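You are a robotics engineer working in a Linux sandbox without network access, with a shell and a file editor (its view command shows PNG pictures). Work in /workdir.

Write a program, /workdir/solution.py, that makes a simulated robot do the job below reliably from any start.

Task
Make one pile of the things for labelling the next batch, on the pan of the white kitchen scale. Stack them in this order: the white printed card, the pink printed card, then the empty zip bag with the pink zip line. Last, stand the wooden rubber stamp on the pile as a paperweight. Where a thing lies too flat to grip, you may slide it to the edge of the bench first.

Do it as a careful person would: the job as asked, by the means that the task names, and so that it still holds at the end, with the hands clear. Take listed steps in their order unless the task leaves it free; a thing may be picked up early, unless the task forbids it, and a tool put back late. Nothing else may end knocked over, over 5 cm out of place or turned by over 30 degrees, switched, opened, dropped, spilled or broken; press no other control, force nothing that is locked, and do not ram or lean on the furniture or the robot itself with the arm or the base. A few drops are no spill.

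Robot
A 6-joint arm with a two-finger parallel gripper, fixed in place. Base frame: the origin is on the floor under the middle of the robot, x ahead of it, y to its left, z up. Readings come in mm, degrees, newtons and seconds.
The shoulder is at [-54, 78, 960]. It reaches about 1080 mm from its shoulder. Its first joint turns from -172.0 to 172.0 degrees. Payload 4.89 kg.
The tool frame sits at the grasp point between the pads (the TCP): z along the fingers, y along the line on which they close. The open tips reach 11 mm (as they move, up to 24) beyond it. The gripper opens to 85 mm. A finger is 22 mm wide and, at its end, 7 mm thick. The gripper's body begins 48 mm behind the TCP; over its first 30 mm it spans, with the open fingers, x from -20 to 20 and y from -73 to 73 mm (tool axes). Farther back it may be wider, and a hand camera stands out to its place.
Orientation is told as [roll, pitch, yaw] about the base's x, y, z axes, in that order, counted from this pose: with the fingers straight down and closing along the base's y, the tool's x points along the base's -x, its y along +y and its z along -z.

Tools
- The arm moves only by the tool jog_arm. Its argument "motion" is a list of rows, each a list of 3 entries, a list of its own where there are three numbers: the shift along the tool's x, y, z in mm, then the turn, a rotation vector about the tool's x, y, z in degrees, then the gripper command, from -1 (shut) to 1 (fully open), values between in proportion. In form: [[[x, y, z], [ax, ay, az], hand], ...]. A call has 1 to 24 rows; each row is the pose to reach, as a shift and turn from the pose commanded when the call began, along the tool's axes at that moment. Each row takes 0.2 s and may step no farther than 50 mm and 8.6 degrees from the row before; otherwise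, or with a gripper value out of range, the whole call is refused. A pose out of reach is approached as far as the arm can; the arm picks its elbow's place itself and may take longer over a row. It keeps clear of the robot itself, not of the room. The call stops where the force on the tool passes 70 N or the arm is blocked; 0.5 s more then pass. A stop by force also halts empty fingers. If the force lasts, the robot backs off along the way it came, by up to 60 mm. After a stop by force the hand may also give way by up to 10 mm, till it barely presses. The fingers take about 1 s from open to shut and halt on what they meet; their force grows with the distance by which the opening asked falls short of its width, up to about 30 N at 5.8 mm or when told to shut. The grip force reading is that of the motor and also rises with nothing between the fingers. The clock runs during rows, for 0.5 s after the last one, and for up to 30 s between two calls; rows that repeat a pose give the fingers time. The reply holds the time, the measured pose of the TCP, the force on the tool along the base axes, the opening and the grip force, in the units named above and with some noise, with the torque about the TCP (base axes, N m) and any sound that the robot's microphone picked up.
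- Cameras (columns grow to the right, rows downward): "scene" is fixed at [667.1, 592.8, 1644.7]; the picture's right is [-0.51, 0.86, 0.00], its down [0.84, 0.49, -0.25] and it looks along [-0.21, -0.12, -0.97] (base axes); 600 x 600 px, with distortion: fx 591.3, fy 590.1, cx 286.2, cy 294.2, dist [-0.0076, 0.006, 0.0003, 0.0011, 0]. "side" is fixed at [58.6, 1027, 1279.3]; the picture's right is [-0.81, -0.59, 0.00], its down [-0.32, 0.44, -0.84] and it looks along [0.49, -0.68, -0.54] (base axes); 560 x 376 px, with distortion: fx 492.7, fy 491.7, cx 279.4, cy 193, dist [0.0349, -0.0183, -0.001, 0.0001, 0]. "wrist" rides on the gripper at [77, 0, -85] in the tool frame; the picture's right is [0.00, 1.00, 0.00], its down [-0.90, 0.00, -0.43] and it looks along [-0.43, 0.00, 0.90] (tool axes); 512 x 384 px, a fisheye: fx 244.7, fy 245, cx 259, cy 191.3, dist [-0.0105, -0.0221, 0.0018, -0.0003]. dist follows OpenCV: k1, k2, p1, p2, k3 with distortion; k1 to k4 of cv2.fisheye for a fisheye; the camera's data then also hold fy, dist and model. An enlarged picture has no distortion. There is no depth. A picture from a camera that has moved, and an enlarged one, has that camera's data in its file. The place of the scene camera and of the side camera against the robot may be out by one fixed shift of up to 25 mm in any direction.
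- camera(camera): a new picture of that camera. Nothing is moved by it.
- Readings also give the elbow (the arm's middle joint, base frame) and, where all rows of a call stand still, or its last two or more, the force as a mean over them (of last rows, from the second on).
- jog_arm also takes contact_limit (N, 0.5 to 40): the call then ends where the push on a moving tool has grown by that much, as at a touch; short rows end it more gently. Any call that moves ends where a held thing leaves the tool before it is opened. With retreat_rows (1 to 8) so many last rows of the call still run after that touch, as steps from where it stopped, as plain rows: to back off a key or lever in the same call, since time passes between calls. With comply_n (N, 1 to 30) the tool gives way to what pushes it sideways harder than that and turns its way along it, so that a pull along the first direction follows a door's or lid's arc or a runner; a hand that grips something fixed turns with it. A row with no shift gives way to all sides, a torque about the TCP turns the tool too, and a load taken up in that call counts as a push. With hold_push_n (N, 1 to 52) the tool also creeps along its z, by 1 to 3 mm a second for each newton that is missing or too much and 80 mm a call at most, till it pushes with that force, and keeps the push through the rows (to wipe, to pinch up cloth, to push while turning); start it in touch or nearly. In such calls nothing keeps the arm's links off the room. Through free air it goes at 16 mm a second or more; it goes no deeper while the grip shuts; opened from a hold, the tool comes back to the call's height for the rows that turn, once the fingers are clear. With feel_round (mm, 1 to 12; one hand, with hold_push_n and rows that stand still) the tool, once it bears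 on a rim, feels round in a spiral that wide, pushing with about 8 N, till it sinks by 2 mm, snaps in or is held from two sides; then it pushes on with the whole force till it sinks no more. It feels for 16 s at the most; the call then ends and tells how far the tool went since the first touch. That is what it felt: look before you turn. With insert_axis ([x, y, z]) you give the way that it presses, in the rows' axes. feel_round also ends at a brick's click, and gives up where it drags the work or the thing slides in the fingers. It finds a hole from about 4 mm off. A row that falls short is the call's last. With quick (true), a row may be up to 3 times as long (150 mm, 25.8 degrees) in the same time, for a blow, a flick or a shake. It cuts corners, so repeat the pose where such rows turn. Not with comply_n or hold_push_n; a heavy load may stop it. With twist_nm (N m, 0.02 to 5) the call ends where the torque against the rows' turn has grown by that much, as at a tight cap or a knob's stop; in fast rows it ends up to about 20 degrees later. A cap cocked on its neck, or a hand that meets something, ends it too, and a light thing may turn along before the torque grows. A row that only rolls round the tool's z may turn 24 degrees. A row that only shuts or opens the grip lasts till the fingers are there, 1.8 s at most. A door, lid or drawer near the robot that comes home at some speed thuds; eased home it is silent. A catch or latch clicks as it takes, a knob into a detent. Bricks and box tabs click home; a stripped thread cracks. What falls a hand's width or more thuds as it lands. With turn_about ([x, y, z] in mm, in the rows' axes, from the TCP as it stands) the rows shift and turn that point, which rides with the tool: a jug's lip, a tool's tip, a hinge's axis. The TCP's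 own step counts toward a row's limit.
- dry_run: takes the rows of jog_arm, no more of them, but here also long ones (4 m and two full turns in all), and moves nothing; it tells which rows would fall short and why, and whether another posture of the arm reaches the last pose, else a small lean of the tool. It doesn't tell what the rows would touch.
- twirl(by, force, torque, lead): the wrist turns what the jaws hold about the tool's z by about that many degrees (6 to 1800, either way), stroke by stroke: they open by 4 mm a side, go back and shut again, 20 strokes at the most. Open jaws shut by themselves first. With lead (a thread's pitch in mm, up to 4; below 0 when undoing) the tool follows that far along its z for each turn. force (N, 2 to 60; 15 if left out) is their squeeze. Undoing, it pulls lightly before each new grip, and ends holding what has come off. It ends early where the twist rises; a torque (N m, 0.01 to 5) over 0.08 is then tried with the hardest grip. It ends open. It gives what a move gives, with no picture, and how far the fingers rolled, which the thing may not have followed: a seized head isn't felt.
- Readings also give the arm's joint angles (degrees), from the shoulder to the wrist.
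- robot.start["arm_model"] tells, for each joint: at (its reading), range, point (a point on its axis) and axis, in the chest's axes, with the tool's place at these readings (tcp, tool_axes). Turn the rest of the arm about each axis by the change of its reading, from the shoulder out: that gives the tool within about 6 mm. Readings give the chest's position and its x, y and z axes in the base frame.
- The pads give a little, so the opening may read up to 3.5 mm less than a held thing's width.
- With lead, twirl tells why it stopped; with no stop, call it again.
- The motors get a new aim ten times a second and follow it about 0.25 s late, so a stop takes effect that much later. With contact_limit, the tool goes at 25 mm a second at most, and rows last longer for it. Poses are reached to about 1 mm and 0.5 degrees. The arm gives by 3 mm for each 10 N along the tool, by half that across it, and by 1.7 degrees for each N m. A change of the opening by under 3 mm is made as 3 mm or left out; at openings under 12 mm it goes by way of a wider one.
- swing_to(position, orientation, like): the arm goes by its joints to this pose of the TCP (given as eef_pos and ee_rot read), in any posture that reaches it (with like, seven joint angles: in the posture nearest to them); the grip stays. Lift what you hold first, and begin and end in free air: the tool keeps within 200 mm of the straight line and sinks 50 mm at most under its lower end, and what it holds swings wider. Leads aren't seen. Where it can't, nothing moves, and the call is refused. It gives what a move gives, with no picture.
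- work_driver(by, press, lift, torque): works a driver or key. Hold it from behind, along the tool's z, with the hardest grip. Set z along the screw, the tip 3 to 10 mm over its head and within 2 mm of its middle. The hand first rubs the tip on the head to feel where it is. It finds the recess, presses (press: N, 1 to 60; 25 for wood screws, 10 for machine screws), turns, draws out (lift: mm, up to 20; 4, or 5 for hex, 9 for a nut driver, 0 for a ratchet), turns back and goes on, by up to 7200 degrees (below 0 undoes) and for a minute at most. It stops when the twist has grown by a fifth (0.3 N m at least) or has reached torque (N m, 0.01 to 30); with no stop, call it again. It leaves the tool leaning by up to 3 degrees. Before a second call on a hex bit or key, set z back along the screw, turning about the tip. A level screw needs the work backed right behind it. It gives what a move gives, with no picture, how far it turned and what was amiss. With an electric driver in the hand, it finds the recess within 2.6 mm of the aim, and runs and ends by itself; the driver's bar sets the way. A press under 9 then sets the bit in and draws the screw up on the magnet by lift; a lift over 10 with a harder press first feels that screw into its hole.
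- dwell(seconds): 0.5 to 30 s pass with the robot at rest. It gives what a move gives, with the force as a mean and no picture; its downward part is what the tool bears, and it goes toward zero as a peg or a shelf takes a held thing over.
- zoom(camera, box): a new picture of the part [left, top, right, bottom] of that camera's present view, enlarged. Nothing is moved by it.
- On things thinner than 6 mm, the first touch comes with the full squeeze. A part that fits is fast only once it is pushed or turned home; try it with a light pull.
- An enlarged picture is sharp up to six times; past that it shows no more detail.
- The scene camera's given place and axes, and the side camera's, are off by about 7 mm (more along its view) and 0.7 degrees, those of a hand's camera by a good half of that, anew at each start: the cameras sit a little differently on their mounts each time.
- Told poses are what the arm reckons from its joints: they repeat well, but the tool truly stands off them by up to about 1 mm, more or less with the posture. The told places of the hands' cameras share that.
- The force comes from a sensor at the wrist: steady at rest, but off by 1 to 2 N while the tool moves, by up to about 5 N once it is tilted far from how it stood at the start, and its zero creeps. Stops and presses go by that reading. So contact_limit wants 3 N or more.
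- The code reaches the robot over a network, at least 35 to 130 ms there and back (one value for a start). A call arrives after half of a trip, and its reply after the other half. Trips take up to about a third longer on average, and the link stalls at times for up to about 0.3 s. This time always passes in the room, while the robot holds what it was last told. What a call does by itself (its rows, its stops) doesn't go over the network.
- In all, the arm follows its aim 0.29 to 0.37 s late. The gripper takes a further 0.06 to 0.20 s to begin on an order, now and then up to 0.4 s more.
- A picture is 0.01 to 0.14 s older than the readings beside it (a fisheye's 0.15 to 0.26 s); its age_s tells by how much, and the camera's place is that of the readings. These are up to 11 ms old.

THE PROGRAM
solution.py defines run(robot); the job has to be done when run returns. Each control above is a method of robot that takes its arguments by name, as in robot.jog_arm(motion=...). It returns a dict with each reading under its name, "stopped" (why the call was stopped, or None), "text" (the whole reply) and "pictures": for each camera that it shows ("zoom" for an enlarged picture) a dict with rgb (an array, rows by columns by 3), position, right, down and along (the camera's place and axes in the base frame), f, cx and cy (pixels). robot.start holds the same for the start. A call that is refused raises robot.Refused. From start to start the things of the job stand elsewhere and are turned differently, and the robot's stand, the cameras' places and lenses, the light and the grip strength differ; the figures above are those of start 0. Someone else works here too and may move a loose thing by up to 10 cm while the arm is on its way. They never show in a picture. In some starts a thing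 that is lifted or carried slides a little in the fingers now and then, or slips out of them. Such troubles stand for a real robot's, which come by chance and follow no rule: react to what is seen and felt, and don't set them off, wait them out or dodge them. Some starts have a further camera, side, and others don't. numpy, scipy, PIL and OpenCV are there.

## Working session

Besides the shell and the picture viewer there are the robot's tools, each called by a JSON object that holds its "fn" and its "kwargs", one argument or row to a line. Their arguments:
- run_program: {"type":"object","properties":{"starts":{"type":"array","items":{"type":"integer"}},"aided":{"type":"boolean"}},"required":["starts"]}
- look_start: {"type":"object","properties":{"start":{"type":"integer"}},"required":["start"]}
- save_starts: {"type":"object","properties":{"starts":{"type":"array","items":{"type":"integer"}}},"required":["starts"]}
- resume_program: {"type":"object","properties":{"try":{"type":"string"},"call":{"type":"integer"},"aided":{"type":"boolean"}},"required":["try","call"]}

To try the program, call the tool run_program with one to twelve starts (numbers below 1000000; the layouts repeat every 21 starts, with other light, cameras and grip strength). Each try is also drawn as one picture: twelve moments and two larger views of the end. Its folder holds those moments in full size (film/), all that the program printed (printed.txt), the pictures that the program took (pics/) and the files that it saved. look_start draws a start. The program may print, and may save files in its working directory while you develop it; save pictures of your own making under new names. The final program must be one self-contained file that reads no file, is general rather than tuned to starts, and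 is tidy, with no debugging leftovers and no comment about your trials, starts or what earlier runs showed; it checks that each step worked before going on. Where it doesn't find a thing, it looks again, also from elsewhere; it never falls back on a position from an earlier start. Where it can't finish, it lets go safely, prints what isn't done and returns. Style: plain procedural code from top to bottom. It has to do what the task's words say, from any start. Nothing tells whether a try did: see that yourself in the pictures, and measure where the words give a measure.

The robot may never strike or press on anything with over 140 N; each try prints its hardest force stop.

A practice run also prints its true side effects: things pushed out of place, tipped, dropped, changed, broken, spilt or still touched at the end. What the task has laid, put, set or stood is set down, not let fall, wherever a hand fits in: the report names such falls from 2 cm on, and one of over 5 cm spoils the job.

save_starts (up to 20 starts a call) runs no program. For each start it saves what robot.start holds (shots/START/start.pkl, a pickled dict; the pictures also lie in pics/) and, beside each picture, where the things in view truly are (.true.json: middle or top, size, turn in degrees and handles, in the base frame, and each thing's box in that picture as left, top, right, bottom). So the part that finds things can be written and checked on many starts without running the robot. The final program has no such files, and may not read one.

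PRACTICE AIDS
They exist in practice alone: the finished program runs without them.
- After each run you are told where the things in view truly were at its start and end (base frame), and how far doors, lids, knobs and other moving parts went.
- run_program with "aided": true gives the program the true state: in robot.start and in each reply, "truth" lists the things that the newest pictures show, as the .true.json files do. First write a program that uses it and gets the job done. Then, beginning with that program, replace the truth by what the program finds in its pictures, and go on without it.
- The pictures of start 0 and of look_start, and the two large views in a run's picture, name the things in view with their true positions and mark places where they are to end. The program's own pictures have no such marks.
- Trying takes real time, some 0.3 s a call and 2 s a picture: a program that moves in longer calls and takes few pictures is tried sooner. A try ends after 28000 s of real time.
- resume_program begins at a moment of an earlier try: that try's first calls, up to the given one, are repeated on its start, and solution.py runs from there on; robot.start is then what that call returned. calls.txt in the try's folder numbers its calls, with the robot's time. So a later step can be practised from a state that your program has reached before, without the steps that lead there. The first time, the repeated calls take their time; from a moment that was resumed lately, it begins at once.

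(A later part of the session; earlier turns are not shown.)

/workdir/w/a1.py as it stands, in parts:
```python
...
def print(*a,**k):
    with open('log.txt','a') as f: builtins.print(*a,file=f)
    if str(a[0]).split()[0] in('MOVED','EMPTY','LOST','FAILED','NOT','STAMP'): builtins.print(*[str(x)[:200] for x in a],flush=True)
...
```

```bash
cd /workdir; python3 -m pyflakes w/sol.py 2>&1 | head; wc -l w/sol.py; python3 - <<'E'
import ast,re
s=open('/workdir/w/sol.py').read(); t=ast.parse(s)
names=[n.name for n in t.body if isinstance(n,(ast.FunctionDef,ast.ClassDef))]+[x.id for n in t.body if isinstance(n,ast.Assign) for x in n.targets]
print('used once or never:',[n for n in names if len(re.findall(r'\b'+n+r'\b',s))<2])
E
sed -n '1,52p' w/sol.py; awk '/^# -+ sheets/,/^def scoop/' w/sol.py; awk '/^def nudge/,/^# -+ stamp/' w/sol.py
```

```text
python3.13: No module named pyflakes
954 w/sol.py
used once or never: []
"""Pile the white card, the pink card and the zip bag on the scale's pan, then stand the stamp on top.

Each sheet is slid over the bench's edge, taken by its faces and laid down far end first.
Lengths are in mm, angles in degrees, places in the robot's base frame.
"""

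from types import SimpleNamespace

import cv2
import numpy as np
from scipy.optimize import least_squares, minimize
from scipy.spatial.transform import Rotation

UP = np.array([0.0, 0.0, 1.0])
FINGERS_DOWN = np.diag([-1.0, 1.0, -1.0])

# The workplace. Outlines are length, width and corner radius.
BENCH = 720.0
EDGE_TAPE = 14.0
CARD = (127.0, 76.0, 0.0)
BAG = (125.0, 85.0, 0.0)
SCALE = (220.0, 170.0, 15.0)
PAN_LEVEL = BENCH + 18.0
PAN_SHIFT = 18.0
KNOB_HEIGHT = 62.0
KNOB_RADIUS = 16.0

# How the stamp can rest, as turns about z and y: standing, or fallen on a side or an end of its block.
POSTURES = {"upright": (0, 0), "side": (0, -90), "end": (90, -108)}

# Heights of the tool, tilts of the fingers below level, and finger openings.
TRAVEL_LEVEL = BENCH + 305.0
HOVER = 140.0
SCOOP_TILT = 22.0
LAY_TILT = 46.0
PRESS_GAP = 30.0
SCOOP_GAP = 50.0
STAMP_GAP = 70.0
WIDE = 85.0

# The forearm's end stands out to the right of the hand: leaning that way draws it back over the free bench.
LEAN = 20.0
STAMP_TURN = -35.0

PILE = ("white card", "pink card", "zip bag", "stamp")
ANY_YAW = np.arange(-90, 90, 5)


class Unfinished(Exception):
    """A step could not be done."""


# ---------------------------------------------------------------- sheets


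def is_sheet(job, close, sheet, centre, yaw):
    """Whether the thing at centre is this very sheet."""
    if sheet.zipped:
        return has_zip_line(close, centre, yaw)
    tint = pinkness(close, centre, yaw)
    return sheet is min(job.sheets[:2], key=lambda card: abs(card.tint - tint))


def spot_sheet(job, pic, sheet, place):
    """Update the sheet's place from the picture: by its outline on the cloth, else by its marks."""
    place = at_level(place, (PAN_LEVEL if on_scale(job, place) else BENCH) + 1)
    for centre, yaw, _ in outlines(pic, sheet.size, at_level(place, BENCH + 1), 120, 0.8):
        unmoved = apart(centre, sheet.centre) < 10
        if unmoved or is_sheet(job, enlarge(job, pic, centre, (68, 48), yaw), sheet, centre, yaw):
            sheet.centre, sheet.yaw = centre, yaw
            return True
    close = enlarge(job, pic, place, 110)
    for centre, yaw, _ in marked_places(close, sheet, place, 70):
        plausible = filled(pic, paleness(pic), sheet.size, centre, yaw)
        if plausible and (sheet.zipped or is_sheet(job, close, sheet, centre, yaw)):
            sheet.centre, sheet.yaw = centre, yaw
            return True
    return False


def sight_sheet(job, sheet):
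    """Look at the sheet from close above where it is thought to be."""
    place = sheet.centre
    gap = WIDE if on_scale(job, place) else PRESS_GAP
    pic = look_down(job, place + 22 * heading(job.inward + 90), HOVER + 10, job.inward - 90, gap, BENCH + HOVER)
    if on_scale(job, place):
        track_scale(job, pic)
    return spot_sheet(job, pic, sheet, place)


def search_sheet(job, sheet):
    """Look for a lost sheet from high up: where it was, at the scale, and along the bench's edge."""
    shore = ashore(job, sheet.centre, 120)
    along = heading(job.inward + 90)
    for place in (sheet.centre, (shore + job.scale) / 2, job.scale, shore + 150 * along, shore - 200 * along):
        pic = look_down(job, place - 30 * heading(job.inward), TRAVEL_LEVEL - BENCH, job.inward, WIDE, TRAVEL_LEVEL)
        track_scale(job, pic)
        pale = [centre for centre, _, _ in outlines(pic, sheet.size, at_level(place, BENCH + 1), 240, 0.3)]
        if any(spot_sheet(job, pic, sheet, centre) for centre in pale + [place, pan_centre(job)]):
            return
    raise Unfinished(f"the {sheet.name} was not found")


def overhang(sheet):
    """How far a sheet is slid out: the limp bag would hang down if it went as far as a card."""
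    return 28.0 if sheet.zipped else 36.0


def at_edge(job, sheet):
    out = sheet.size[0] / 2 - inland(job, sheet.centre)
    return abs(out - overhang(sheet)) < 5 and abs(wrapped(sheet.yaw - job.inward, 180)) < 6


def way_to_edge(job, sheet):
    """Poses (centre, yaw) by which the sheet reaches the edge end on, as clear of other things as can be."""
    others = [(other.size, other.centre, other.yaw) for other in job.sheets if other is not sheet]
    others.append((SCALE, job.scale, job.scale_yaw))
    if job.stamp is not None:
        others.append(((150.0, 150.0, 75.0), job.stamp.place, 0.0))
    inward, along = heading(job.inward), heading(job.inward + 90)
    square = sheet.yaw + wrapped(job.inward - sheet.yaw, 180)
    out = (sheet.size[0] / 2 - overhang(sheet) - inland(job, sheet.centre)) * inward

    def cost(way):
        poses = [(sheet.centre, sheet.yaw)] + way
        crowding = 0.0
        for (start, start_yaw), (end, end_yaw) in zip(poses, poses[1:]):
            length = apart(start, end) + abs(end_yaw - start_yaw)
            for part in np.linspace(0.125, 1, 8):
                points = rim(sheet.size, start + part * (end - start), start_yaw + part * (end_yaw - start_yaw), 8)[0]
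                crowding += length * (0.02 + sum(max(0, 6 - outside(points, *other).min()) for other in others))
        return crowding

    ways = [[(sheet.centre + out, square)]]
    for aside in np.arange(-160, 161, 10):
        lane = sheet.centre + aside * along
        ways += [[(lane, yaw), (lane + out, square)] for yaw in (sheet.yaw, square)]
    return min(ways, key=cost)


def still_there(job, sheet, yaw):
    """Whether the strip of the sheet beside the pressing fingers shows where it should."""
    pic = snap(job)
    strip = grid(sheet.centre + 24 * heading(yaw + 90), (55, 7), 2, yaw)
    return np.mean(sample(pic, paleness(pic), strip) > -0.5) > 0.9


def drag(job, sheet, way):
    """Press the sheet with both fingertips and move it through the poses of way."""
    yaw = job.inward + wrapped(sheet.yaw - job.inward, 180)
    raised = on_scale(job, sheet.centre)
    hold = on_pan(job, sheet.centre) - sheet.centre if raised else 10 * heading(yaw)

    def stop(centre, goal, level, pace):
        place = centre + Rotation.from_euler("z", goal - sheet.yaw, degrees=True).apply(hold)
        return at_level(place, level), leaning(yaw + goal - sheet.yaw - 90, LEAN if raised else 0), PRESS_GAP, pace

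    here, level = (sheet.centre, sheet.yaw), sheet.centre[2] + tip_reach(PRESS_GAP)
    near = follow(job, [stop(*here, level + 50, 42), stop(*here, level + 10, 20)])
    if near and touch_down(job, 20) and (raised or still_there(job, sheet, yaw)):
        level = tool_pose(job)[0][2]
        follow(job, [stop(*pose, level, 9) for pose in [here] * 3 + way], hold_push_n=5)
        sheet.centre, sheet.yaw = way[-1]
    move(job, tool_pose(job)[0] + 20 * UP, pace=12)


def scoop(job, sheet):
def nudge(job, sheet):
    """Slide a sheet to the pan's middle; only half way if it lies on others, since they go with it."""
    goal = (sheet.centre + pan_centre(job) + UP) / 2 if sheet.layer else pan_centre(job) + UP
    drag(job, sheet, [(goal, sheet.yaw + (0 if sheet.layer else wrapped(pile_yaw(job) - sheet.yaw, 180)))])


def pile_sheet(job, sheet):
    """Look at the sheet and take the next step with it, till it lies in the middle of the pan."""
    leeway = 50 if sheet.layer else 12
    for _ in range(14):
        expected = sheet.centre
        if not sight_sheet(job, sheet):
            search_sheet(job, sheet)
        elif apart(sheet.centre, expected) > 40:
            continue
        elif on_scale(job, sheet.centre):
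            middle_covered = outside(pan_centre(job), sheet.size, sheet.centre, sheet.yaw) < -12
            if middle_covered and apart(sheet.centre, pan_centre(job)) < leeway:
                return
            nudge(job, sheet)
            leeway = max(leeway, 25)
        elif not at_edge(job, sheet):
            drag(job, sheet, way_to_edge(job, sheet))
        else:
            depth = scoop(job, sheet)
            if depth is not None and not lay(job, sheet, depth):
                sheet.centre = at_level(tool_pose(job)[0] + 40 * heading(job.inward), BENCH + 1)
                let_go(job)
    raise Unfinished(f"the {sheet.name} could not be laid on the pan")


# ---------------------------------------------------------------- stamp
```

```bash
cd /workdir && cp w/sol.py solution.py && python -c "import ast;ast.parse(open('solution.py').read())" && wc -l solution.py && sed -n 1,330p solution.py
```

```text
954 solution.py
"""Pile the white card, the pink card and the zip bag on the scale's pan, then stand the stamp on top.

Each sheet is slid over the bench's edge, taken by its faces and laid down far end first.
Lengths are in mm, angles in degrees, places in the robot's base frame.
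"""

from types import SimpleNamespace

import cv2
import numpy as np
from scipy.optimize import least_squares, minimize
from scipy.spatial.transform import Rotation

UP = np.array([0.0, 0.0, 1.0])
FINGERS_DOWN = np.diag([-1.0, 1.0, -1.0])

# The workplace. Outlines are length, width and corner radius.
BENCH = 720.0
EDGE_TAPE = 14.0
CARD = (127.0, 76.0, 0.0)
BAG = (125.0, 85.0, 0.0)
SCALE = (220.0, 170.0, 15.0)
PAN_LEVEL = BENCH + 18.0
PAN_SHIFT = 18.0
KNOB_HEIGHT = 62.0
KNOB_RADIUS = 16.0

# How the stamp can rest, as turns about z and y: standing, or fallen on a side or an end of its block.
POSTURES = {"upright": (0, 0), "side": (0, -90), "end": (90, -108)}

# Heights of the tool, tilts of the fingers below level, and finger openings.
TRAVEL_LEVEL = BENCH + 305.0
HOVER = 140.0
SCOOP_TILT = 22.0
LAY_TILT = 46.0
PRESS_GAP = 30.0
SCOOP_GAP = 50.0
STAMP_GAP = 70.0
WIDE = 85.0

# The forearm's end stands out to the right of the hand: leaning that way draws it back over the free bench.
LEAN = 20.0
STAMP_TURN = -35.0

PILE = ("white card", "pink card", "zip bag", "stamp")
ANY_YAW = np.arange(-90, 90, 5)


class Unfinished(Exception):
    """A step could not be done."""


# ---------------------------------------------------------------- geometry


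def heading(yaw):
    return np.array([np.cos(np.radians(yaw)), np.sin(np.radians(yaw)), 0.0])


def wrapped(angle, period=360.0):
    return (angle + period / 2) % period - period / 2


def at_level(point, z):
    return np.array([point[0], point[1], z], float)


def apart(a, b):
    return float(np.hypot(a[0] - b[0], a[1] - b[1]))


def outside(points, size, centre, yaw):
    """Distance of points from a rounded rectangle, negative within it."""
    local = (points - centre) @ np.c_[heading(yaw), heading(yaw + 90)]
    beyond = np.abs(local) - np.array(size[:2]) / 2 + size[2]
    return np.linalg.norm(np.maximum(beyond, 0), axis=-1) + np.minimum(beyond.max(-1), 0) - size[2]


def rim(size, centre, yaw, count=30):
    """Points along the four straight sides of an outline, and their outward normals."""
    points, normals = [], []
    for side in range(4):
        normal, along = heading(yaw + 90 * side), heading(yaw + 90 * side + 90)
        half = size[1 - side % 2] / 2 - size[2] - 3
        points += [centre + normal * size[side % 2] / 2 + t * along for t in np.linspace(-half, half, count)]
        normals += [normal] * count
    return np.array(points), np.array(normals)


def edgewise(yaw, tilt):
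    """Tool axes with the fingers pointing along yaw, tilt below level, one finger over the other."""
    z = heading(yaw) * np.cos(np.radians(tilt)) - UP * np.sin(np.radians(tilt))
    x = heading(yaw + 90)
    return np.c_[x, np.cross(z, x), z]


def leaning(yaw, lean=0.0):
    """Tool axes with the fingers side by side, pointing down and by lean towards yaw."""
    return Rotation.from_euler("yz", [-lean, yaw], degrees=True).as_matrix() @ FINGERS_DOWN


def tip_reach(gap):
    """How far the fingertips reach beyond the TCP at this opening."""
    return np.interp(gap, [0, 30, 45, 60, 75, 85], [24, 23.7, 22, 19, 15, 11])


def by_lower_tip(tip, axes, gap):
    """The TCP's place when the lower fingertip of an edgewise tool is at tip."""
    return tip - tip_reach(gap) * axes[:, 2] + gap / 2 * axes[:, 1]


def inland(job, points):
    """How far points lie inside the bench's edge."""
    return (points - job.edge) @ heading(job.inward)


def ashore(job, point, distance):
    """The point moved in or out till it lies at distance inside the bench's edge."""
    return point + (distance - inland(job, point)) * heading(job.inward)


def on_scale(job, point):
    return outside(point, SCALE, job.scale, job.scale_yaw) < 0


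def pan_centre(job):
    return job.scale + PAN_SHIFT * heading(job.scale_yaw)


def on_pan(job, point):
    """The nearest place to point where the fingers stand on the pan, clear of its rim and of the keys."""
    frame = np.array([heading(job.scale_yaw), heading(job.scale_yaw + 90)])
    return at_level(pan_centre(job) + np.clip(frame @ (point - pan_centre(job)), -55, 55) @ frame, point[2])


def pile_yaw(job):
    """The direction of the pan's side that leads most nearly away from the bench's edge."""
    return job.inward + wrapped(job.scale_yaw - job.inward, 90)


# ---------------------------------------------------------------- arm


def tool_pose(job):
    turn = Rotation.from_euler("xyz", job.reading["ee_rot"], degrees=True)
    return np.array(job.reading["eef_pos"], float), turn.as_matrix() @ FINGERS_DOWN


def follow(job, stops, **options):
    """Go straight through stops (place, axes, opening, mm per row). False if halted or out of reach."""
    place, axes = tool_pose(job)
    rows = []
    for goal, goal_axes, gap, pace in stops:
        turn = Rotation.from_matrix(axes.T @ goal_axes).as_rotvec()
        count = int(max(np.linalg.norm(goal - place) / pace, np.degrees(np.linalg.norm(turn)) / 7.5)) + 1
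        for part in np.arange(1, count + 1) / count:
            rows.append((place + part * (goal - place), axes @ Rotation.from_rotvec(part * turn).as_matrix(), gap))
        place, axes = goal, goal_axes
    for first in range(0, len(rows), 24):
        place, axes = tool_pose(job)
        batch = rows[first:first + 24]
        motion = [[(axes.T @ (goal - place)).tolist(),
                   Rotation.from_matrix(axes.T @ goal_axes).as_rotvec(degrees=True).tolist(),
                   float(2 * gap / WIDE - 1)] for goal, goal_axes, gap in batch]
        job.reading = job.robot.jog_arm(motion=motion, **options)
        job.gap = batch[-1][2]
        if job.reading["stopped"] or apart(tool_pose(job)[0], batch[-1][0]) > 6:
            return False
    return True


def move(job, place, axes=None, gap=None, pace=42, **options):
    axes = tool_pose(job)[1] if axes is None else axes
    return follow(job, [(place, axes, job.gap if gap is None else gap, pace)], **options)


def rise(job, level):
    place = tool_pose(job)[0]
    if place[2] < level - 5:
        move(job, at_level(place, level))


def travel(job, place, axes, gap, level):
    """Go to place by a way that keeps at level or above."""
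    start, start_axes = tool_pose(job)
    stops = [(at_level(start, level), start_axes, job.gap, 42)] if start[2] < level - 5 else []
    if place[2] < level - 5:
        stops.append((at_level(place, level), axes, gap, 42))
    return follow(job, stops + [(place, axes, gap, 42)] * 3)


def set_fingers(job, gap):
    """Open or shut on the spot and return the opening reached."""
    place, axes = tool_pose(job)
    follow(job, [(place, axes, gap, 42)] * 3)
    return job.reading["opening"]


def touch_down(job, depth):
    """Sink until something is felt. False if nothing is met within depth."""
    move(job, tool_pose(job)[0] - depth * UP, pace=4, contact_limit=3)
    return bool(job.reading["stopped"])


def holding(job):
    return job.gap == 0 and job.reading["opening"] > 0.7


# ---------------------------------------------------------------- pictures


def remounted(pic, mount):
    """The picture with its camera shifted and turned on its mount."""
    axes = np.c_[pic["right"], pic["down"], pic["along"]]
    turned = axes @ Rotation.from_rotvec(mount[3:], degrees=True).as_matrix()
    return dict(pic, position=pic["position"] + axes @ mount[:3],
                right=turned[:, 0], down=turned[:, 1], along=turned[:, 2])


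def project(pic, points):
    offset = points - pic["position"]
    x, y, z = offset @ pic["right"], offset @ pic["down"], offset @ pic["along"]
    k = np.append(pic.get("dist", []), np.zeros(4))
    radius = np.hypot(x, y) + 1e-9
    if pic.get("model") == "fisheye":
        t = np.arctan2(radius, z)
        gain = t * (1 + k[0] * t**2 + k[1] * t**4 + k[2] * t**6 + k[3] * t**8) / radius
    else:
        z = np.maximum(z, 1.0)
        t = np.minimum(radius / z, 1.0)
        gain = (1 + k[0] * t**2 + k[1] * t**4) / z
    return np.stack([pic["cx"] + pic["f"] * x * gain, pic["cy"] + pic.get("fy", pic["f"]) * y * gain], -1)


def grid(centre, reach, step, yaw=0.0):
    """Level points round centre; rows run along yaw."""
    along, across = (step * np.arange(-int(r / step), int(r / step) + 1) for r in np.broadcast_to(reach, 2))
    return centre + along[:, None, None] * heading(yaw) + across[None, :, None] * heading(yaw + 90)


def sample(pic, layer, points):
    """What a layer of the picture shows at these points of the room; 0 out of view."""
    pixels = project(pic, points).astype(np.float32)
    return cv2.remap(layer, pixels[..., 0], pixels[..., 1], cv2.INTER_LINEAR)


def snap(job):
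    return remounted(job.robot.camera(camera="wrist")["pictures"]["wrist"], job.mount)


def enlarge(job, pic, centre, reach, yaw=0.0):
    """A close-up of the area round centre in the present wrist picture, or that picture if it lies outside."""
    pixels = project(pic, grid(centre, reach, 4, yaw)).reshape(-1, 2)
    low = np.maximum(pixels.min(0), 0).astype(int)
    high = np.minimum(pixels.max(0) + 1, pic["rgb"].shape[1::-1]).astype(int)
    if (high - low).min() < 16:
        return pic
    return remounted(job.robot.zoom(camera="wrist", box=[*low.tolist(), *high.tolist()])["pictures"]["zoom"], job.mount)


def colours(pic):
    return cv2.GaussianBlur(pic["rgb"].astype(np.float32), (0, 0), 0.7)


def greenness(pic):
    red, green, blue = cv2.split(colours(pic))
    return (green - (red + blue) / 2) / (green + 10)


def paleness(pic):
    """1 on paper and the scale, -1 on the cloth, 0 where the hand or the lens's rim may hide them."""
    level = colours(pic).min(2)
    green = greenness(pic) > 0.2
    cloth = np.median(level[green]) if green.any() else 40.0
    white = max(np.percentile(level, 99), cloth + 80)
    pale = np.clip(((level - cloth) / (white - cloth) - 0.4) / 0.2, -1, 1).astype(np.float32)
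    if pic.get("model") == "fisheye":
        rows, columns = np.indices(level.shape)
        pale[(rows > pic["cy"] + 20) & ~green & (pale < 0.5)] = 0
        pale[np.hypot(rows - pic["cy"], columns - pic["cx"]) > pic["f"]] = 0
    return pale


def woodiness(pic):
    hue, saturation, value = cv2.split(cv2.cvtColor(colours(pic), cv2.COLOR_RGB2HSV))
    return ((hue > 16) & (hue < 42) & (saturation > 0.32) & (value > 50)).astype(np.float32)


def marks(pic, points, zipped):
    """Thin marks on a pale ground at points 1 mm apart: a pink zip line, or else dark print."""
    red, green, blue = cv2.split(sample(pic, colours(pic), points))
    brush = np.ones((7, 7), np.uint8)
    ground = cv2.morphologyEx(green, cv2.MORPH_CLOSE, brush)
    if zipped:
        mark = cv2.morphologyEx(red - green, cv2.MORPH_TOPHAT, brush) / (ground + 20) - 0.1
    else:
        mark = cv2.morphologyEx(red, cv2.MORPH_BLACKHAT, brush) / (ground + 20) - 0.05
    return cv2.GaussianBlur(np.maximum(mark, 0) * (ground > 100), (0, 0), 1.5)


def pinkness(close, centre, yaw):
    """A card's tint. Burnt-out paper has lost it, but it lasts round the print."""
    rgb = sample(close, colours(close), grid(centre, (56, 31), 0.5, yaw)).reshape(-1, 3)
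    rgb = rgb[(rgb.max(1) < 235) & (rgb.max(1) > 40)]
    return float(np.median((rgb[:, 0] + rgb[:, 2]) / (rgb[:, 1] + 1) - 2)) if len(rgb) else 0.0


# ---------------------------------------------------------------- finding things in a picture


def peaks(points, scores, yaws, least, spacing):
    """The best places in a stack of score maps, one map for each yaw, as (place, yaw, score)."""
    best, which = scores.max(0), scores.argmax(0)
    found = []
    while best.max() > least and len(found) < 10:
        at = np.unravel_index(best.argmax(), best.shape)
        found.append((points[at], float(yaws[which[at]]), float(best[at])))
        best[np.linalg.norm(points - points[at], axis=-1) < spacing] = 0
    return found


def fit_outline(pic, pale, size, centre, yaw):
    """Settle an outline on the pale area's borders; the score is the share of it that is seen."""
    offsets = np.arange(-5.0, 6.0)
    weights = -offsets * np.exp(-0.5 * (offsets / 2.5) ** 2)
    points, normals = rim(size, np.zeros(3), 0.0)

    def misfit(x):
        glow = 3 * np.tanh(x[3] / 3)
        local = points[:, None] + (offsets + glow)[:, None] * normals[:, None]
```

```bash
cd /workdir && sed -n 330,660p solution.py
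```

```text
        local = points[:, None] + (offsets + glow)[:, None] * normals[:, None]
        probes = centre + [x[0], x[1], 0] + local @ np.array([heading(yaw + x[2]), heading(yaw + x[2] + 90), UP])
        return -np.mean(sample(pic, pale, probes) @ weights) / np.abs(weights).sum()

    options = dict(initial_simplex=np.vstack([np.zeros(4), 2 * np.eye(4)]), xatol=0.03, fatol=1e-3)
    best = minimize(misfit, np.zeros(4), method="Nelder-Mead", options=options)
    return centre + [best.x[0], best.x[1], 0], float(yaw + best.x[2]), -float(best.fun)


def filled(pic, pale, size, centre, yaw):
    """Whether next to no cloth shows within an outline."""
    return np.mean(sample(pic, pale, grid(centre, np.array(size[:2]) / 2 - 4, 3, yaw)) > -0.5) > 0.85


def outlines(pic, size, centre, reach, least, yaws=ANY_YAW):
    """Pale things of this size within reach of centre, best first, as (centre, yaw, score)."""
    step, blur = 3, 4.0
    pale = paleness(pic)
    margin = int((np.hypot(size[0], size[1]) / 2 + 3 * blur) / step)
    points = grid(centre, reach + margin * step, step)
    chart = sample(pic, pale, points)
    scores = []
    for yaw in yaws:
        distance = outside(grid(np.zeros(3), margin * step, step), size, np.zeros(3), yaw)
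        kernel = -distance * np.exp(-0.5 * (distance / blur) ** 2)
        scores.append(cv2.matchTemplate(chart, (kernel / np.abs(kernel).sum()).astype(np.float32), cv2.TM_CCORR))
    rough = peaks(points[margin:-margin, margin:-margin], np.array(scores), yaws, 0.7 * least, 0.8 * size[1])
    found = []
    for fit in sorted((fit_outline(pic, pale, size, place, yaw) for place, yaw, _ in rough), key=lambda fit: -fit[2]):
        if fit[2] > least and filled(pic, pale, size, *fit[:2]) and all(apart(fit[0], old[0]) > 40 for old in found):
            found.append(fit)
    return found


def marked_places(pic, sheet, centre, reach):
    """Where the sheet's own print or zip line shows, on any ground, best first, as (centre, yaw, score)."""
    margin = 76
    points = grid(centre, reach + margin, 1)
    chart = marks(pic, points, sheet.zipped)
    middle = (np.array(sheet.marks.shape[::-1]) - 1) / 2
    yaws = np.arange(-180, 180, 3)
    scores = []
    for yaw in yaws:
        turn = cv2.getRotationMatrix2D(middle.tolist(), float(yaw), 1.0)
        turn[:, 2] += margin - middle
        pattern, area = (cv2.warpAffine(layer, turn, (2 * margin + 1,) * 2)
                         for layer in (sheet.marks, np.ones_like(sheet.marks)))
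        own = np.sum(pattern**2)
        seen = cv2.matchTemplate(chart**2, area, cv2.TM_CCORR)
        scores.append(cv2.matchTemplate(chart, pattern, cv2.TM_CCORR) / np.sqrt(own * np.maximum(seen, 0.1 * own)))
    return peaks(points[margin:-margin, margin:-margin], np.array(scores), yaws, max(0.7, np.max(scores) - 0.08), 40)


def has_zip_line(close, centre, yaw):
    line = marks(close, grid(centre, (58, 34), 1, yaw), True)
    return np.median(line, axis=1).max() > 0.03


def find_edge(pics, centre):
    """The bench's edge on the robot's side of centre, from its dark tape, as (point, inward yaw) or None."""
    layers = [np.where(paleness(pic) > -0.5, 0, np.clip(greenness(pic) - 0.3, -0.2, 0)) for pic in pics]
    best = (0.075, None)
    for yaw in np.arange(-20, 20.1, 0.5):
        points = grid(at_level(centre, BENCH) - 100 * heading(yaw), (150, 200), 1, yaw)[:, ::4]
        profile = sum(sample(pic, layer, points).mean(1) for pic, layer in zip(pics, layers))
        step = np.convolve(profile, np.r_[np.ones(6), 0, -np.ones(6)] / 6, "valid")
        if step.max() > best[0]:
            best = (step.max(), (points[step.argmax() + 6].mean(0) - EDGE_TAPE * heading(yaw), yaw))
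    return best[1]


def stamp_parts(posture):
    """Corner points of the block, neck and knob from the point under the knob; a fallen block lies along x."""
    block = [[x, y, z] for x in (-15.5, 15.5) for y in (-30.5, 30.5) for z in (5, 16)]
    profiles = [(16, 7.5), (35, 7.5)], [(35, 7.5), (52, 15), (62, 16), (71, 12), (78, 1)]
    turned = [[r * heading(a) + z * UP for z, r in profile for a in range(0, 360, 30)] for profile in profiles]
    turn = Rotation.from_euler("zy", POSTURES[posture], degrees=True)
    height = KNOB_HEIGHT if posture == "upright" else KNOB_RADIUS
    return [turn.apply(np.array(part) - KNOB_HEIGHT * UP) + height * UP for part in [block] + turned]


def fit_stamp(eye, blob, level, posture):
    """Fit the stamp's silhouette, as seen from eye, to a blob of level points on a 1 mm grid."""
    middle, corner = blob.mean(0), blob.min(0) - 40
    cells = np.rint(blob - corner).astype(int)
    parts = stamp_parts(posture)

    def misfit(x):
        drawn = np.zeros(cells.max(0)[:2] + 40, np.uint8)
        for part in parts:
            rays = at_level(x, level) + part @ np.array([heading(x[2]), heading(x[2] + 90), UP]) - eye
            shadow = eye + rays * ((middle[2] - eye[2]) / rays[:, 2])[:, None] - corner
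            cv2.fillConvexPoly(drawn, cv2.convexHull((16 * shadow[:, 1::-1]).astype(np.int32)), 1, shift=4)
        shared = np.count_nonzero(drawn[cells[:, 0], cells[:, 1]])
        return -shared / (len(cells) + np.count_nonzero(drawn) - shared)

    upright = posture == "upright"
    body = eye + (middle - eye) * (level + (35 if upright else 18) - eye[2]) / (middle[2] - eye[2])
    guesses = [np.append((body - (0 if upright else 28) * heading(yaw))[:2], yaw)
               for yaw in range(0, 180 if upright else 360, 45)]
    fits = [minimize(misfit, guess, method="Nelder-Mead",
                     options=dict(initial_simplex=guess + np.vstack([np.zeros(3), np.diag([8, 8, 20])]), xatol=0.2))
            for guess in guesses]
    best = min(fits, key=lambda fit: fit.fun)
    return SimpleNamespace(place=at_level(best.x, level), yaw=best.x[2], upright=upright, score=-best.fun)


def spot_stamp(job, pic, centre, reach, postures=tuple(POSTURES)):
    """The stamp, standing or fallen, within reach of centre, or None."""
    points = grid(at_level(centre, BENCH + 35), reach, 1)
    wood = (sample(pic, woodiness(pic), points) > 0.5) & (inland(job, points) > -20)
    wood &= np.linalg.norm(points - at_level(centre, BENCH + 35), axis=-1) < reach
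    brush = cv2.getStructuringElement(cv2.MORPH_ELLIPSE, (15, 15))
    _, labels, stats, _ = cv2.connectedComponentsWithStats(cv2.morphologyEx(np.uint8(wood), cv2.MORPH_CLOSE, brush))
    fits = []
    for label in np.flatnonzero((stats[:, 4] > 800) & (stats[:, 4] < 10000)):
        blob = points[labels == label]
        for posture in postures:
            fit = fit_stamp(pic["position"], blob, BENCH, posture)
            fits.append(fit_stamp(pic["position"], blob, PAN_LEVEL + 2, posture) if on_scale(job, fit.place) else fit)
    return max((fit for fit in fits if fit.score > 0.67), key=lambda fit: fit.score + 0.03 * fit.upright, default=None)


# ---------------------------------------------------------------- getting to know the bench


def look_down(job, place, height, yaw, gap, level=0.0):
    """A wrist picture with the camera straight over place and the tool at height over the bench."""
    axes = leaning(yaw)
    travel(job, at_level(place, BENCH + height) - 77 * axes[:, 0], axes, gap, level)
    return snap(job)


def viewpoints(job):
    """Places to look for the sheets from: where the scene camera sees cards, then an arc round the robot."""
    pic = job.robot.camera(camera="scene")["pictures"]["scene"]
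    middle = pic["position"] + pic["along"] * (BENCH - pic["position"][2]) / pic["along"][2]
    cards = [centre for centre, _, _ in outlines(pic, CARD, middle, 600, 0.65)]
    return ([np.mean(cards, axis=0)] if cards else []) + [650 * heading(yaw) for yaw in (60, 40, 20, 0, -25)]


def spot_sheets(pic, place):
    """The outlines of the two cards and the bag, or None unless all three are seen."""
    cards, bags = (outlines(pic, size, at_level(place, BENCH + 1), 330, 0.8) for size in (CARD, BAG))
    return cards[:2] + bags[:1] if len(cards) >= 2 and bags else None


def solve_mount(tracks):
    """The shift and turn of the wrist camera that make all sightings of each sheet agree."""
    def resighted(pic, points, mount):
        true = remounted(pic, mount)
        rays = (points - pic["position"]) @ np.c_[pic["right"], pic["down"], pic["along"]]
        rays = rays @ np.array([true["right"], true["down"], true["along"]])
        return true["position"] + rays * ((points[:, 2] - true["position"][2]) / rays[:, 2])[:, None]

    def residuals(mount):
        errors = [mount[:3] / 3.0, mount[3:] / 0.4]
        for track in tracks:
            seen = np.array([resighted(pic, points, mount) for pic, points in track])
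            errors.append(np.ravel(seen - seen.mean(0)) / 0.5)
        return np.concatenate(errors)

    return least_squares(residuals, np.zeros(6), loss="soft_l1").x


def calibrate(job, pics, seen):
    """Set the camera's mount from pictures of the same outlines. False if one of them moved meanwhile."""
    tracks = []
    for size, (centre, yaw, _) in zip((CARD, CARD, BAG), seen):
        fits = [(pic, outlines(pic, size, centre, 21, 0.75, yaw + np.arange(-5, 6, 5))) for pic in pics]
        tracks.append([(pic, fit[0][0] + np.outer([-25, 25], heading(fit[0][1]))) for pic, fit in fits if fit])
    if sum(len(track) == len(pics) for track in tracks) < 2:
        return False
    job.mount = solve_mount([track for track in tracks if track])
    return True


def learn_sheets(job, pic, seen):
    """Tell the sheets apart and keep their marks. False if the picture leaves any doubt."""
    sheets = []
    for size, (centre, yaw, _) in zip((CARD, CARD, BAG), seen):
        fits = outlines(pic, size, centre, 21, 0.75, yaw + np.arange(-5, 6, 5))
        if not fits:
            return False
        centre, yaw, _ = fits[0]
        close = enlarge(job, pic, centre, (68, 48), yaw)
        zipped = size == BAG
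        if has_zip_line(close, centre, yaw) != zipped:
            return False
        pattern = marks(close, grid(centre, np.array(size[:2]) / 2 - 3, 1, yaw), zipped)
        tint = pinkness(close, centre, yaw)
        sheets.append(SimpleNamespace(size=size, zipped=zipped, centre=centre, yaw=yaw, marks=pattern, tint=tint))
    white, pink = sorted(sheets[:2], key=lambda card: card.tint)
    job.sheets = [white, pink, sheets[2]]
    for layer, sheet in enumerate(job.sheets):
        sheet.layer, sheet.name = layer, PILE[layer]
    return pink.tint - white.tint > 0.07


def spot_scale(job, pic, centre, reach, least, yaws=ANY_YAW):
    """Update the scale's place from the picture. False if it isn't seen."""
    fits = outlines(pic, SCALE, at_level(centre, PAN_LEVEL), reach, least, yaws)
    if fits:
        job.scale = fits[0][0]
        job.scale_yaw += wrapped(fits[0][1] - job.scale_yaw, 180)
    return bool(fits)


def track_scale(job, pic):
    """Follow the scale, which may have been moved a little, in a picture that shows only part of it."""
    return spot_scale(job, pic, job.scale, 120, 0.33, job.scale_yaw + np.arange(-40, 41, 4))


def learn_scale(job, overview):
    """Find the scale and the end at which it has its display."""
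    places = [overview["position"] + 300 * heading(job.inward + turn) for turn in (0, -45, 45)]
    if spot_scale(job, overview, overview["position"], 450, 0.4):
        places.insert(0, job.scale - 40 * heading(job.inward))
    for place in places:
        pic = look_down(job, place, TRAVEL_LEVEL - BENCH, job.inward, WIDE, TRAVEL_LEVEL)
        if spot_scale(job, pic, place, 300, 0.8):
            shade = sample(pic, colours(pic)[..., 1], grid(job.scale, (100, 72), 2, job.scale_yaw))
            if shade[:15].std() < shade[-15:].std():
                job.scale_yaw += 180
            return
    raise Unfinished("the scale was not found")


def survey(job):
    """Find the sheets, the bench's edge, the scale and the stamp, and set the wrist camera right."""
    height = TRAVEL_LEVEL - BENCH
    rise(job, TRAVEL_LEVEL)
    for place in viewpoints(job):
        for _ in range(3):
            job.mount = np.zeros(6)
            overview = look_down(job, place, height, 0, WIDE, TRAVEL_LEVEL)
            seen = spot_sheets(overview, place)
            if seen is None:
                break
            place = np.mean([centre for centre, _, _ in seen], axis=0)
            if apart(place, overview["position"]) > 100:
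                continue
            turned = look_down(job, place + [0, 45, 0], HOVER + 30, -90, WIDE)
            low = look_down(job, place - [30, 0, 0], HOVER + 10, 0, WIDE)
            if not calibrate(job, [overview, turned, low], seen):
                continue
            if not learn_sheets(job, remounted(low, job.mount), seen):
                continue
            overview = remounted(overview, job.mount)
            edge = find_edge([overview, remounted(turned, job.mount)], place)
            if edge is not None:
                job.edge, job.inward = edge
                learn_scale(job, overview)
                job.stamp = spot_stamp(job, overview, place, 430)
                return
    raise Unfinished("the two cards, the bag and the bench's edge were not all found")


# ---------------------------------------------------------------- sheets


def is_sheet(job, close, sheet, centre, yaw):
    """Whether the thing at centre is this very sheet."""
    if sheet.zipped:
        return has_zip_line(close, centre, yaw)
    tint = pinkness(close, centre, yaw)
    return sheet is min(job.sheets[:2], key=lambda card: abs(card.tint - tint))


def spot_sheet(job, pic, sheet, place):
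    """Update the sheet's place from the picture: by its outline on the cloth, else by its marks."""
    place = at_level(place, (PAN_LEVEL if on_scale(job, place) else BENCH) + 1)
    for centre, yaw, _ in outlines(pic, sheet.size, at_level(place, BENCH + 1), 120, 0.8):
        unmoved = apart(centre, sheet.centre) < 10
        if unmoved or is_sheet(job, enlarge(job, pic, centre, (68, 48), yaw), sheet, centre, yaw):
            sheet.centre, sheet.yaw = centre, yaw
            return True
    close = enlarge(job, pic, place, 110)
    for centre, yaw, _ in marked_places(close, sheet, place, 70):
        plausible = filled(pic, paleness(pic), sheet.size, centre, yaw)
        if plausible and (sheet.zipped or is_sheet(job, close, sheet, centre, yaw)):
            sheet.centre, sheet.yaw = centre, yaw
            return True
    return False


def sight_sheet(job, sheet):
    """Look at the sheet from close above where it is thought to be."""
    place = sheet.centre
    gap = WIDE if on_scale(job, place) else PRESS_GAP
    pic = look_down(job, place + 22 * heading(job.inward + 90), HOVER + 10, job.inward - 90, gap, BENCH + HOVER)
    if on_scale(job, place):
        track_scale(job, pic)
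    return spot_sheet(job, pic, sheet, place)


def search_sheet(job, sheet):
    """Look for a lost sheet from high up: where it was, at the scale, and along the bench's edge."""
    shore = ashore(job, sheet.centre, 120)
    along = heading(job.inward + 90)
    for place in (sheet.centre, (shore + job.scale) / 2, job.scale, shore + 150 * along, shore - 200 * along):
        pic = look_down(job, place - 30 * heading(job.inward), TRAVEL_LEVEL - BENCH, job.inward, WIDE, TRAVEL_LEVEL)
        track_scale(job, pic)
        pale = [centre for centre, _, _ in outlines(pic, sheet.size, at_level(place, BENCH + 1), 240, 0.3)]
        if any(spot_sheet(job, pic, sheet, centre) for centre in pale + [place, pan_centre(job)]):
            return
    raise Unfinished(f"the {sheet.name} was not found")


def overhang(sheet):
    """How far a sheet is slid out: the limp bag would hang down if it went as far as a card."""
    return 28.0 if sheet.zipped else 36.0


def at_edge(job, sheet):
    out = sheet.size[0] / 2 - inland(job, sheet.centre)
    return abs(out - overhang(sheet)) < 5 and abs(wrapped(sheet.yaw - job.inward, 180)) < 6


def way_to_edge(job, sheet):
    """Poses (centre, yaw) by which the sheet reaches the edge end on, as clear of other things as can be."""
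    others = [(other.size, other.centre, other.yaw) for other in job.sheets if other is not sheet]
    others.append((SCALE, job.scale, job.scale_yaw))
    if job.stamp is not None:
        others.append(((150.0, 150.0, 75.0), job.stamp.place, 0.0))
    inward, along = heading(job.inward), heading(job.inward + 90)
    square = sheet.yaw + wrapped(job.inward - sheet.yaw, 180)
    out = (sheet.size[0] / 2 - overhang(sheet) - inland(job, sheet.centre)) * inward

    def cost(way):
        poses = [(sheet.centre, sheet.yaw)] + way
```

```bash
cd /workdir && sed -n 660,960p solution.py
```

```text
        poses = [(sheet.centre, sheet.yaw)] + way
        crowding = 0.0
        for (start, start_yaw), (end, end_yaw) in zip(poses, poses[1:]):
            length = apart(start, end) + abs(end_yaw - start_yaw)
            for part in np.linspace(0.125, 1, 8):
                points = rim(sheet.size, start + part * (end - start), start_yaw + part * (end_yaw - start_yaw), 8)[0]
                crowding += length * (0.02 + sum(max(0, 6 - outside(points, *other).min()) for other in others))
        return crowding

    ways = [[(sheet.centre + out, square)]]
    for aside in np.arange(-160, 161, 10):
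        lane = sheet.centre + aside * along
        ways += [[(lane, yaw), (lane + out, square)] for yaw in (sheet.yaw, square)]
    return min(ways, key=cost)


def still_there(job, sheet, yaw):
    """Whether the strip of the sheet beside the pressing fingers shows where it should."""
    pic = snap(job)
    strip = grid(sheet.centre + 24 * heading(yaw + 90), (55, 7), 2, yaw)
    return np.mean(sample(pic, paleness(pic), strip) > -0.5) > 0.9


def drag(job, sheet, way):
    """Press the sheet with both fingertips and move it through the poses of way."""
    yaw = job.inward + wrapped(sheet.yaw - job.inward, 180)
    raised = on_scale(job, sheet.centre)
    hold = on_pan(job, sheet.centre) - sheet.centre if raised else 10 * heading(yaw)

    def stop(centre, goal, level, pace):
        place = centre + Rotation.from_euler("z", goal - sheet.yaw, degrees=True).apply(hold)
        return at_level(place, level), leaning(yaw + goal - sheet.yaw - 90, LEAN if raised else 0), PRESS_GAP, pace

    here, level = (sheet.centre, sheet.yaw), sheet.centre[2] + tip_reach(PRESS_GAP)
    near = follow(job, [stop(*here, level + 50, 42), stop(*here, level + 10, 20)])
    if near and touch_down(job, 20) and (raised or still_there(job, sheet, yaw)):
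        level = tool_pose(job)[0][2]
        follow(job, [stop(*pose, level, 9) for pose in [here] * 3 + way], hold_push_n=5)
        sheet.centre, sheet.yaw = way[-1]
    move(job, tool_pose(job)[0] + 20 * UP, pace=12)


def scoop(job, sheet):
    """Take the overhanging end by its faces. Returns how deep it lies in the fingers, or None."""
    inward = heading(job.inward)
    end = sheet.centre - sheet.size[0] / 2 * heading(job.inward + wrapped(sheet.yaw - job.inward, 180))
    out = -inland(job, end)
    brink = at_level(end + out * inward, BENCH)
    axes = edgewise(job.inward, SCOOP_TILT)

    def place(short, height):
        return by_lower_tip(brink - short * inward + height * UP, axes, SCOOP_GAP)

    follow(job, [(place(out + 16, 45), axes, SCOOP_GAP, 42), (place(out + 16, -23), axes, SCOOP_GAP, 25),
                 (place(12, -23), axes, SCOOP_GAP, 15)])
    move(job, place(3, -23), pace=5, contact_limit=4)
    short = (place(0, 0) - tool_pose(job)[0]) @ inward + (3 if job.reading["stopped"] else 0)
    follow(job, [(place(short, -23), axes, SCOOP_GAP, 6), (place(short, 1), axes, SCOOP_GAP, 6)])
    set_fingers(job, 0)
    if holding(job):
        return out - short + (-1 if sheet.zipped else 2)
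    follow(job, [(place(short, 1), axes, SCOOP_GAP, 42), (place(out + 16, -10), axes, SCOOP_GAP, 15)])
    return None


def lay(job, sheet, depth):
    """Carry the held sheet to the pan, set its far end down and lower the rest after it."""
    free = sheet.size[0] - depth
    skid = -3 if sheet.zipped else 6 if sheet.layer else 12

    def swing(angle, slack=0.0):
        """Where the fingertips hold the sheet at angle over its far end."""
        forward = heading(pile_yaw(job))
        far = pan_centre(job) + (sheet.size[0] / 2 - skid) * forward + 1.5 * sheet.layer * UP
        return far - (free * np.cos(np.radians(angle)) + slack) * forward + free * np.sin(np.radians(angle)) * UP

    def stop(tip, gap, pace):
        axes = edgewise(pile_yaw(job), LAY_TILT)
        return by_lower_tip(tip, axes, gap), axes, gap, pace

    first, last = (84, 22) if sheet.zipped else (54, 34)
    place, axes = tool_pose(job)
    inward = heading(job.inward)
    clear = 135 if sheet.zipped else 90
    way = [(place + 50 * UP + 10 * inward, axes, 0, 15), (place + clear * UP + 60 * inward, axes, 0, 20)]
    for _ in range(3):
        aimed = pan_centre(job)
        if not (follow(job, way + [stop(swing(first) + 23 * UP, 0, 25)]) and holding(job)):
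            return False
        if not track_scale(job, snap(job)):
            move(job, tool_pose(job)[0] + 100 * UP, pace=25)
            if not track_scale(job, snap(job)):
                return False
        if apart(aimed, pan_centre(job)) < 8:
            break
        way = []
    arc = [stop(swing(angle), 0, 14) for angle in np.linspace(first, last, 12 if sheet.zipped else 6)]
    if not follow(job, [stop(swing(first) + 5 * UP, 0, 12)] + arc):
        return False
    release = []
    for part in np.linspace(1 / 7, 1, 7):
        tip = swing(last + part * (5.5 - last), 4 * part if sheet.zipped else 0)
        release.append(stop(tip, 60 * part, 42))
    back = -heading(pile_yaw(job))
    follow(job, release + [stop(tip + 45 * back, 60, 6), stop(tip + 55 * back + 40 * UP, 60, 20)])
    sheet.centre, sheet.yaw = pan_centre(job) + UP, pile_yaw(job)
    return True


def nudge(job, sheet):
    """Slide a sheet to the pan's middle; only half way if it lies on others, since they go with it."""
    goal = (sheet.centre + pan_centre(job) + UP) / 2 if sheet.layer else pan_centre(job) + UP
    drag(job, sheet, [(goal, sheet.yaw + (0 if sheet.layer else wrapped(pile_yaw(job) - sheet.yaw, 180)))])


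def pile_sheet(job, sheet):
    """Look at the sheet and take the next step with it, till it lies in the middle of the pan."""
    leeway = 50 if sheet.layer else 12
    for _ in range(14):
        expected = sheet.centre
        if not sight_sheet(job, sheet):
            search_sheet(job, sheet)
        elif apart(sheet.centre, expected) > 40:
            continue
        elif on_scale(job, sheet.centre):
            middle_covered = outside(pan_centre(job), sheet.size, sheet.centre, sheet.yaw) < -12
            if middle_covered and apart(sheet.centre, pan_centre(job)) < leeway:
                return
            nudge(job, sheet)
            leeway = max(leeway, 25)
        elif not at_edge(job, sheet):
            drag(job, sheet, way_to_edge(job, sheet))
        else:
            depth = scoop(job, sheet)
            if depth is not None and not lay(job, sheet, depth):
                sheet.centre = at_level(tool_pose(job)[0] + 40 * heading(job.inward), BENCH + 1)
                let_go(job)
    raise Unfinished(f"the {sheet.name} could not be laid on the pan")


# ---------------------------------------------------------------- stamp


def search_stamp(job):
    """Look for the stamp from high up, along the bench and round the scale."""
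    for distance, aside in ((90, -200), (90, -380), (300, -50), (90, 50), (90, 280)):
        place = ashore(job, job.scale, distance) + aside * heading(job.inward + 90)
        pic = look_down(job, place, TRAVEL_LEVEL - BENCH, job.inward, WIDE, TRAVEL_LEVEL)
        track_scale(job, pic)
        job.stamp = spot_stamp(job, pic, place, 300)
        if job.stamp is not None:
            return
    raise Unfinished("the stamp was not found")


def sight_stamp(job, postures=tuple(POSTURES)):
    """Look for the stamp from where the tool stands. False if it isn't seen."""
    pic = snap(job)
    if apart(job.stamp.place, job.scale) < 200:
        track_scale(job, pic)
    job.stamp = spot_stamp(job, pic, job.stamp.place, 230, postures)
    return job.stamp is not None


def over_knob(job, axes, distance):
    """The place on the tool's line of approach that lies at distance from the knob."""
    return job.stamp.place + (KNOB_HEIGHT if job.stamp.upright else KNOB_RADIUS) * UP - distance * axes[:, 2]


def grip_knob(job):
    if 26 < set_fingers(job, 0) < 35:
        return True
    set_fingers(job, STAMP_GAP)
    return False


def back_away(job):
    place, axes = tool_pose(job)
    move(job, place - 60 * axes[:, 2], pace=15)


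def raise_stamp(job):
    """Take the fallen stamp by its knob, bring it in front of the scale and turn it upright there."""
    roll = job.reading["joint angles"][-1]
    turn = roll - np.clip(wrapped(roll + job.inward + STAMP_TURN - job.stamp.yaw - 180), -165, 165)

    def turned(part):
        return leaning(job.inward + STAMP_TURN + part * turn, -10 * part)

    axes, expected = turned(1), job.stamp
    high = at_level(expected.place, BENCH + HOVER)
    near = follow(job, [(high, turned(0.5), STAMP_GAP, 30), (over_knob(job, axes, 110), axes, STAMP_GAP, 30)],
                  contact_limit=12)
    if near and sight_stamp(job, ("side", "end")) and abs(wrapped(job.stamp.yaw - expected.yaw)) < 20:
        follow(job, [(over_knob(job, axes, 65), axes, STAMP_GAP, 20), (over_knob(job, axes, -5), axes, STAMP_GAP, 4)],
               contact_limit=4)
        move(job, tool_pose(job)[0] - 9 * axes[:, 2])
        if grip_knob(job):
            lifted = at_level(tool_pose(job)[0], PAN_LEVEL + 45)
            spot = at_level(ashore(job, pan_centre(job), 80), lifted[2])
            if follow(job, [(lifted, axes, 0, 12), ((lifted + spot) / 2, turned(0.5), 0, 25), (spot, turned(0), 0, 25),
                            (at_level(spot, BENCH + 88), leaning(job.inward, 66), 0, 12)]) and holding(job):
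                touch_down(job, 40)
                set_fingers(job, STAMP_GAP)
                move(job, tool_pose(job)[0] + 70 * UP, pace=12)
                job.stamp = SimpleNamespace(place=at_level(spot, BENCH), upright=True)
                return
    let_go(job)
    move(job, tool_pose(job)[0], turned(0.25))


def take_stamp(job, axes):
    """Close in on the standing stamp's knob, looking again on the way, and grip it."""
    for _ in range(3):
        expected = job.stamp
        move(job, over_knob(job, axes, 55), axes, STAMP_GAP, 30)
        if not (sight_stamp(job) and job.stamp.upright):
            break
        if apart(job.stamp.place, expected.place) < 8:
            move(job, over_knob(job, axes, 45))
            if move(job, over_knob(job, axes, 0), pace=5, contact_limit=5) and grip_knob(job):
                return True
            break
    back_away(job)
    return False


def stand_stamp(job, axes):
    """Carry the held stamp along the bench and then in to the pile, set it down by feel and let go."""
    lifted = at_level(tool_pose(job)[0], PAN_LEVEL + KNOB_HEIGHT + 27)
    goal = at_level(pan_centre(job), lifted[2])
    lane = min(max(inland(job, lifted), 120), inland(job, goal) - 180)
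    corners = [] if apart(lifted, goal) < 120 else [ashore(job, lifted, lane), ashore(job, goal, lane)]
    way = [(lifted, axes, 0, 12)] + [(place, axes, 0, 25) for place in corners + [goal]]
    if not (follow(job, way) and holding(job) and track_scale(job, snap(job))):
        return False
    if not (move(job, at_level(pan_centre(job), lifted[2]), pace=25) and touch_down(job, 45) and holding(job)):
        return False
    set_fingers(job, STAMP_GAP)
    job.stamp.place = pan_centre(job)
    back_away(job)
    return True


def weigh_down(job):
    """Look at the stamp and take the next step with it, till it stands in the middle of the pile."""
    axes = leaning(job.inward + STAMP_TURN, LEAN)
    for _ in range(12):
        if job.stamp is None:
            search_stamp(job)
        view, place = over_knob(job, axes, 130), tool_pose(job)[0]
        if apart(view, place) > 120:
            shore = ashore(job, place, min(inland(job, place), inland(job, view)))
            travel(job, at_level(shore, max(view[2], place[2])), axes, WIDE, view[2])
        move(job, view, axes, WIDE)
        expected = job.stamp
        if not sight_stamp(job) or apart(job.stamp.place, expected.place) > 40:
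            continue
        if not job.stamp.upright:
            raise_stamp(job)
        elif apart(job.stamp.place, pan_centre(job)) < 12:
            return
        elif take_stamp(job, axes) and not stand_stamp(job, axes):
            job.stamp.place = at_level(tool_pose(job)[0], BENCH)
            let_go(job)
    raise Unfinished("the stamp could not be stood on the pile")


# ---------------------------------------------------------------- the job


def let_go(job):
    """Set down whatever is still held, open the fingers and draw back."""
    if holding(job):
        touch_down(job, max(tool_pose(job)[0][2] - BENCH - 25, 0))
    if job.gap == 0:
        set_fingers(job, STAMP_GAP)
        back_away(job)
    rise(job, BENCH + HOVER)


def run(robot):
    job = SimpleNamespace(robot=robot, reading=robot.start, gap=WIDE, mount=np.zeros(6), edge=None, inward=0.0,
                          scale=None, scale_yaw=0.0, sheets=[], stamp=None)
    to_do = list(PILE)
    try:
        survey(job)
        for sheet in job.sheets:
            pile_sheet(job, sheet)
            to_do.remove(sheet.name)
        weigh_down(job)
        print("Done: the white card, the pink card and the zip bag lie on the pan, under the stamp.")
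    except (Unfinished, robot.Refused) as trouble:
        let_go(job)
        print(f"Stopped: {trouble}. Not on the pile: {', '.join(to_do)}.")
```

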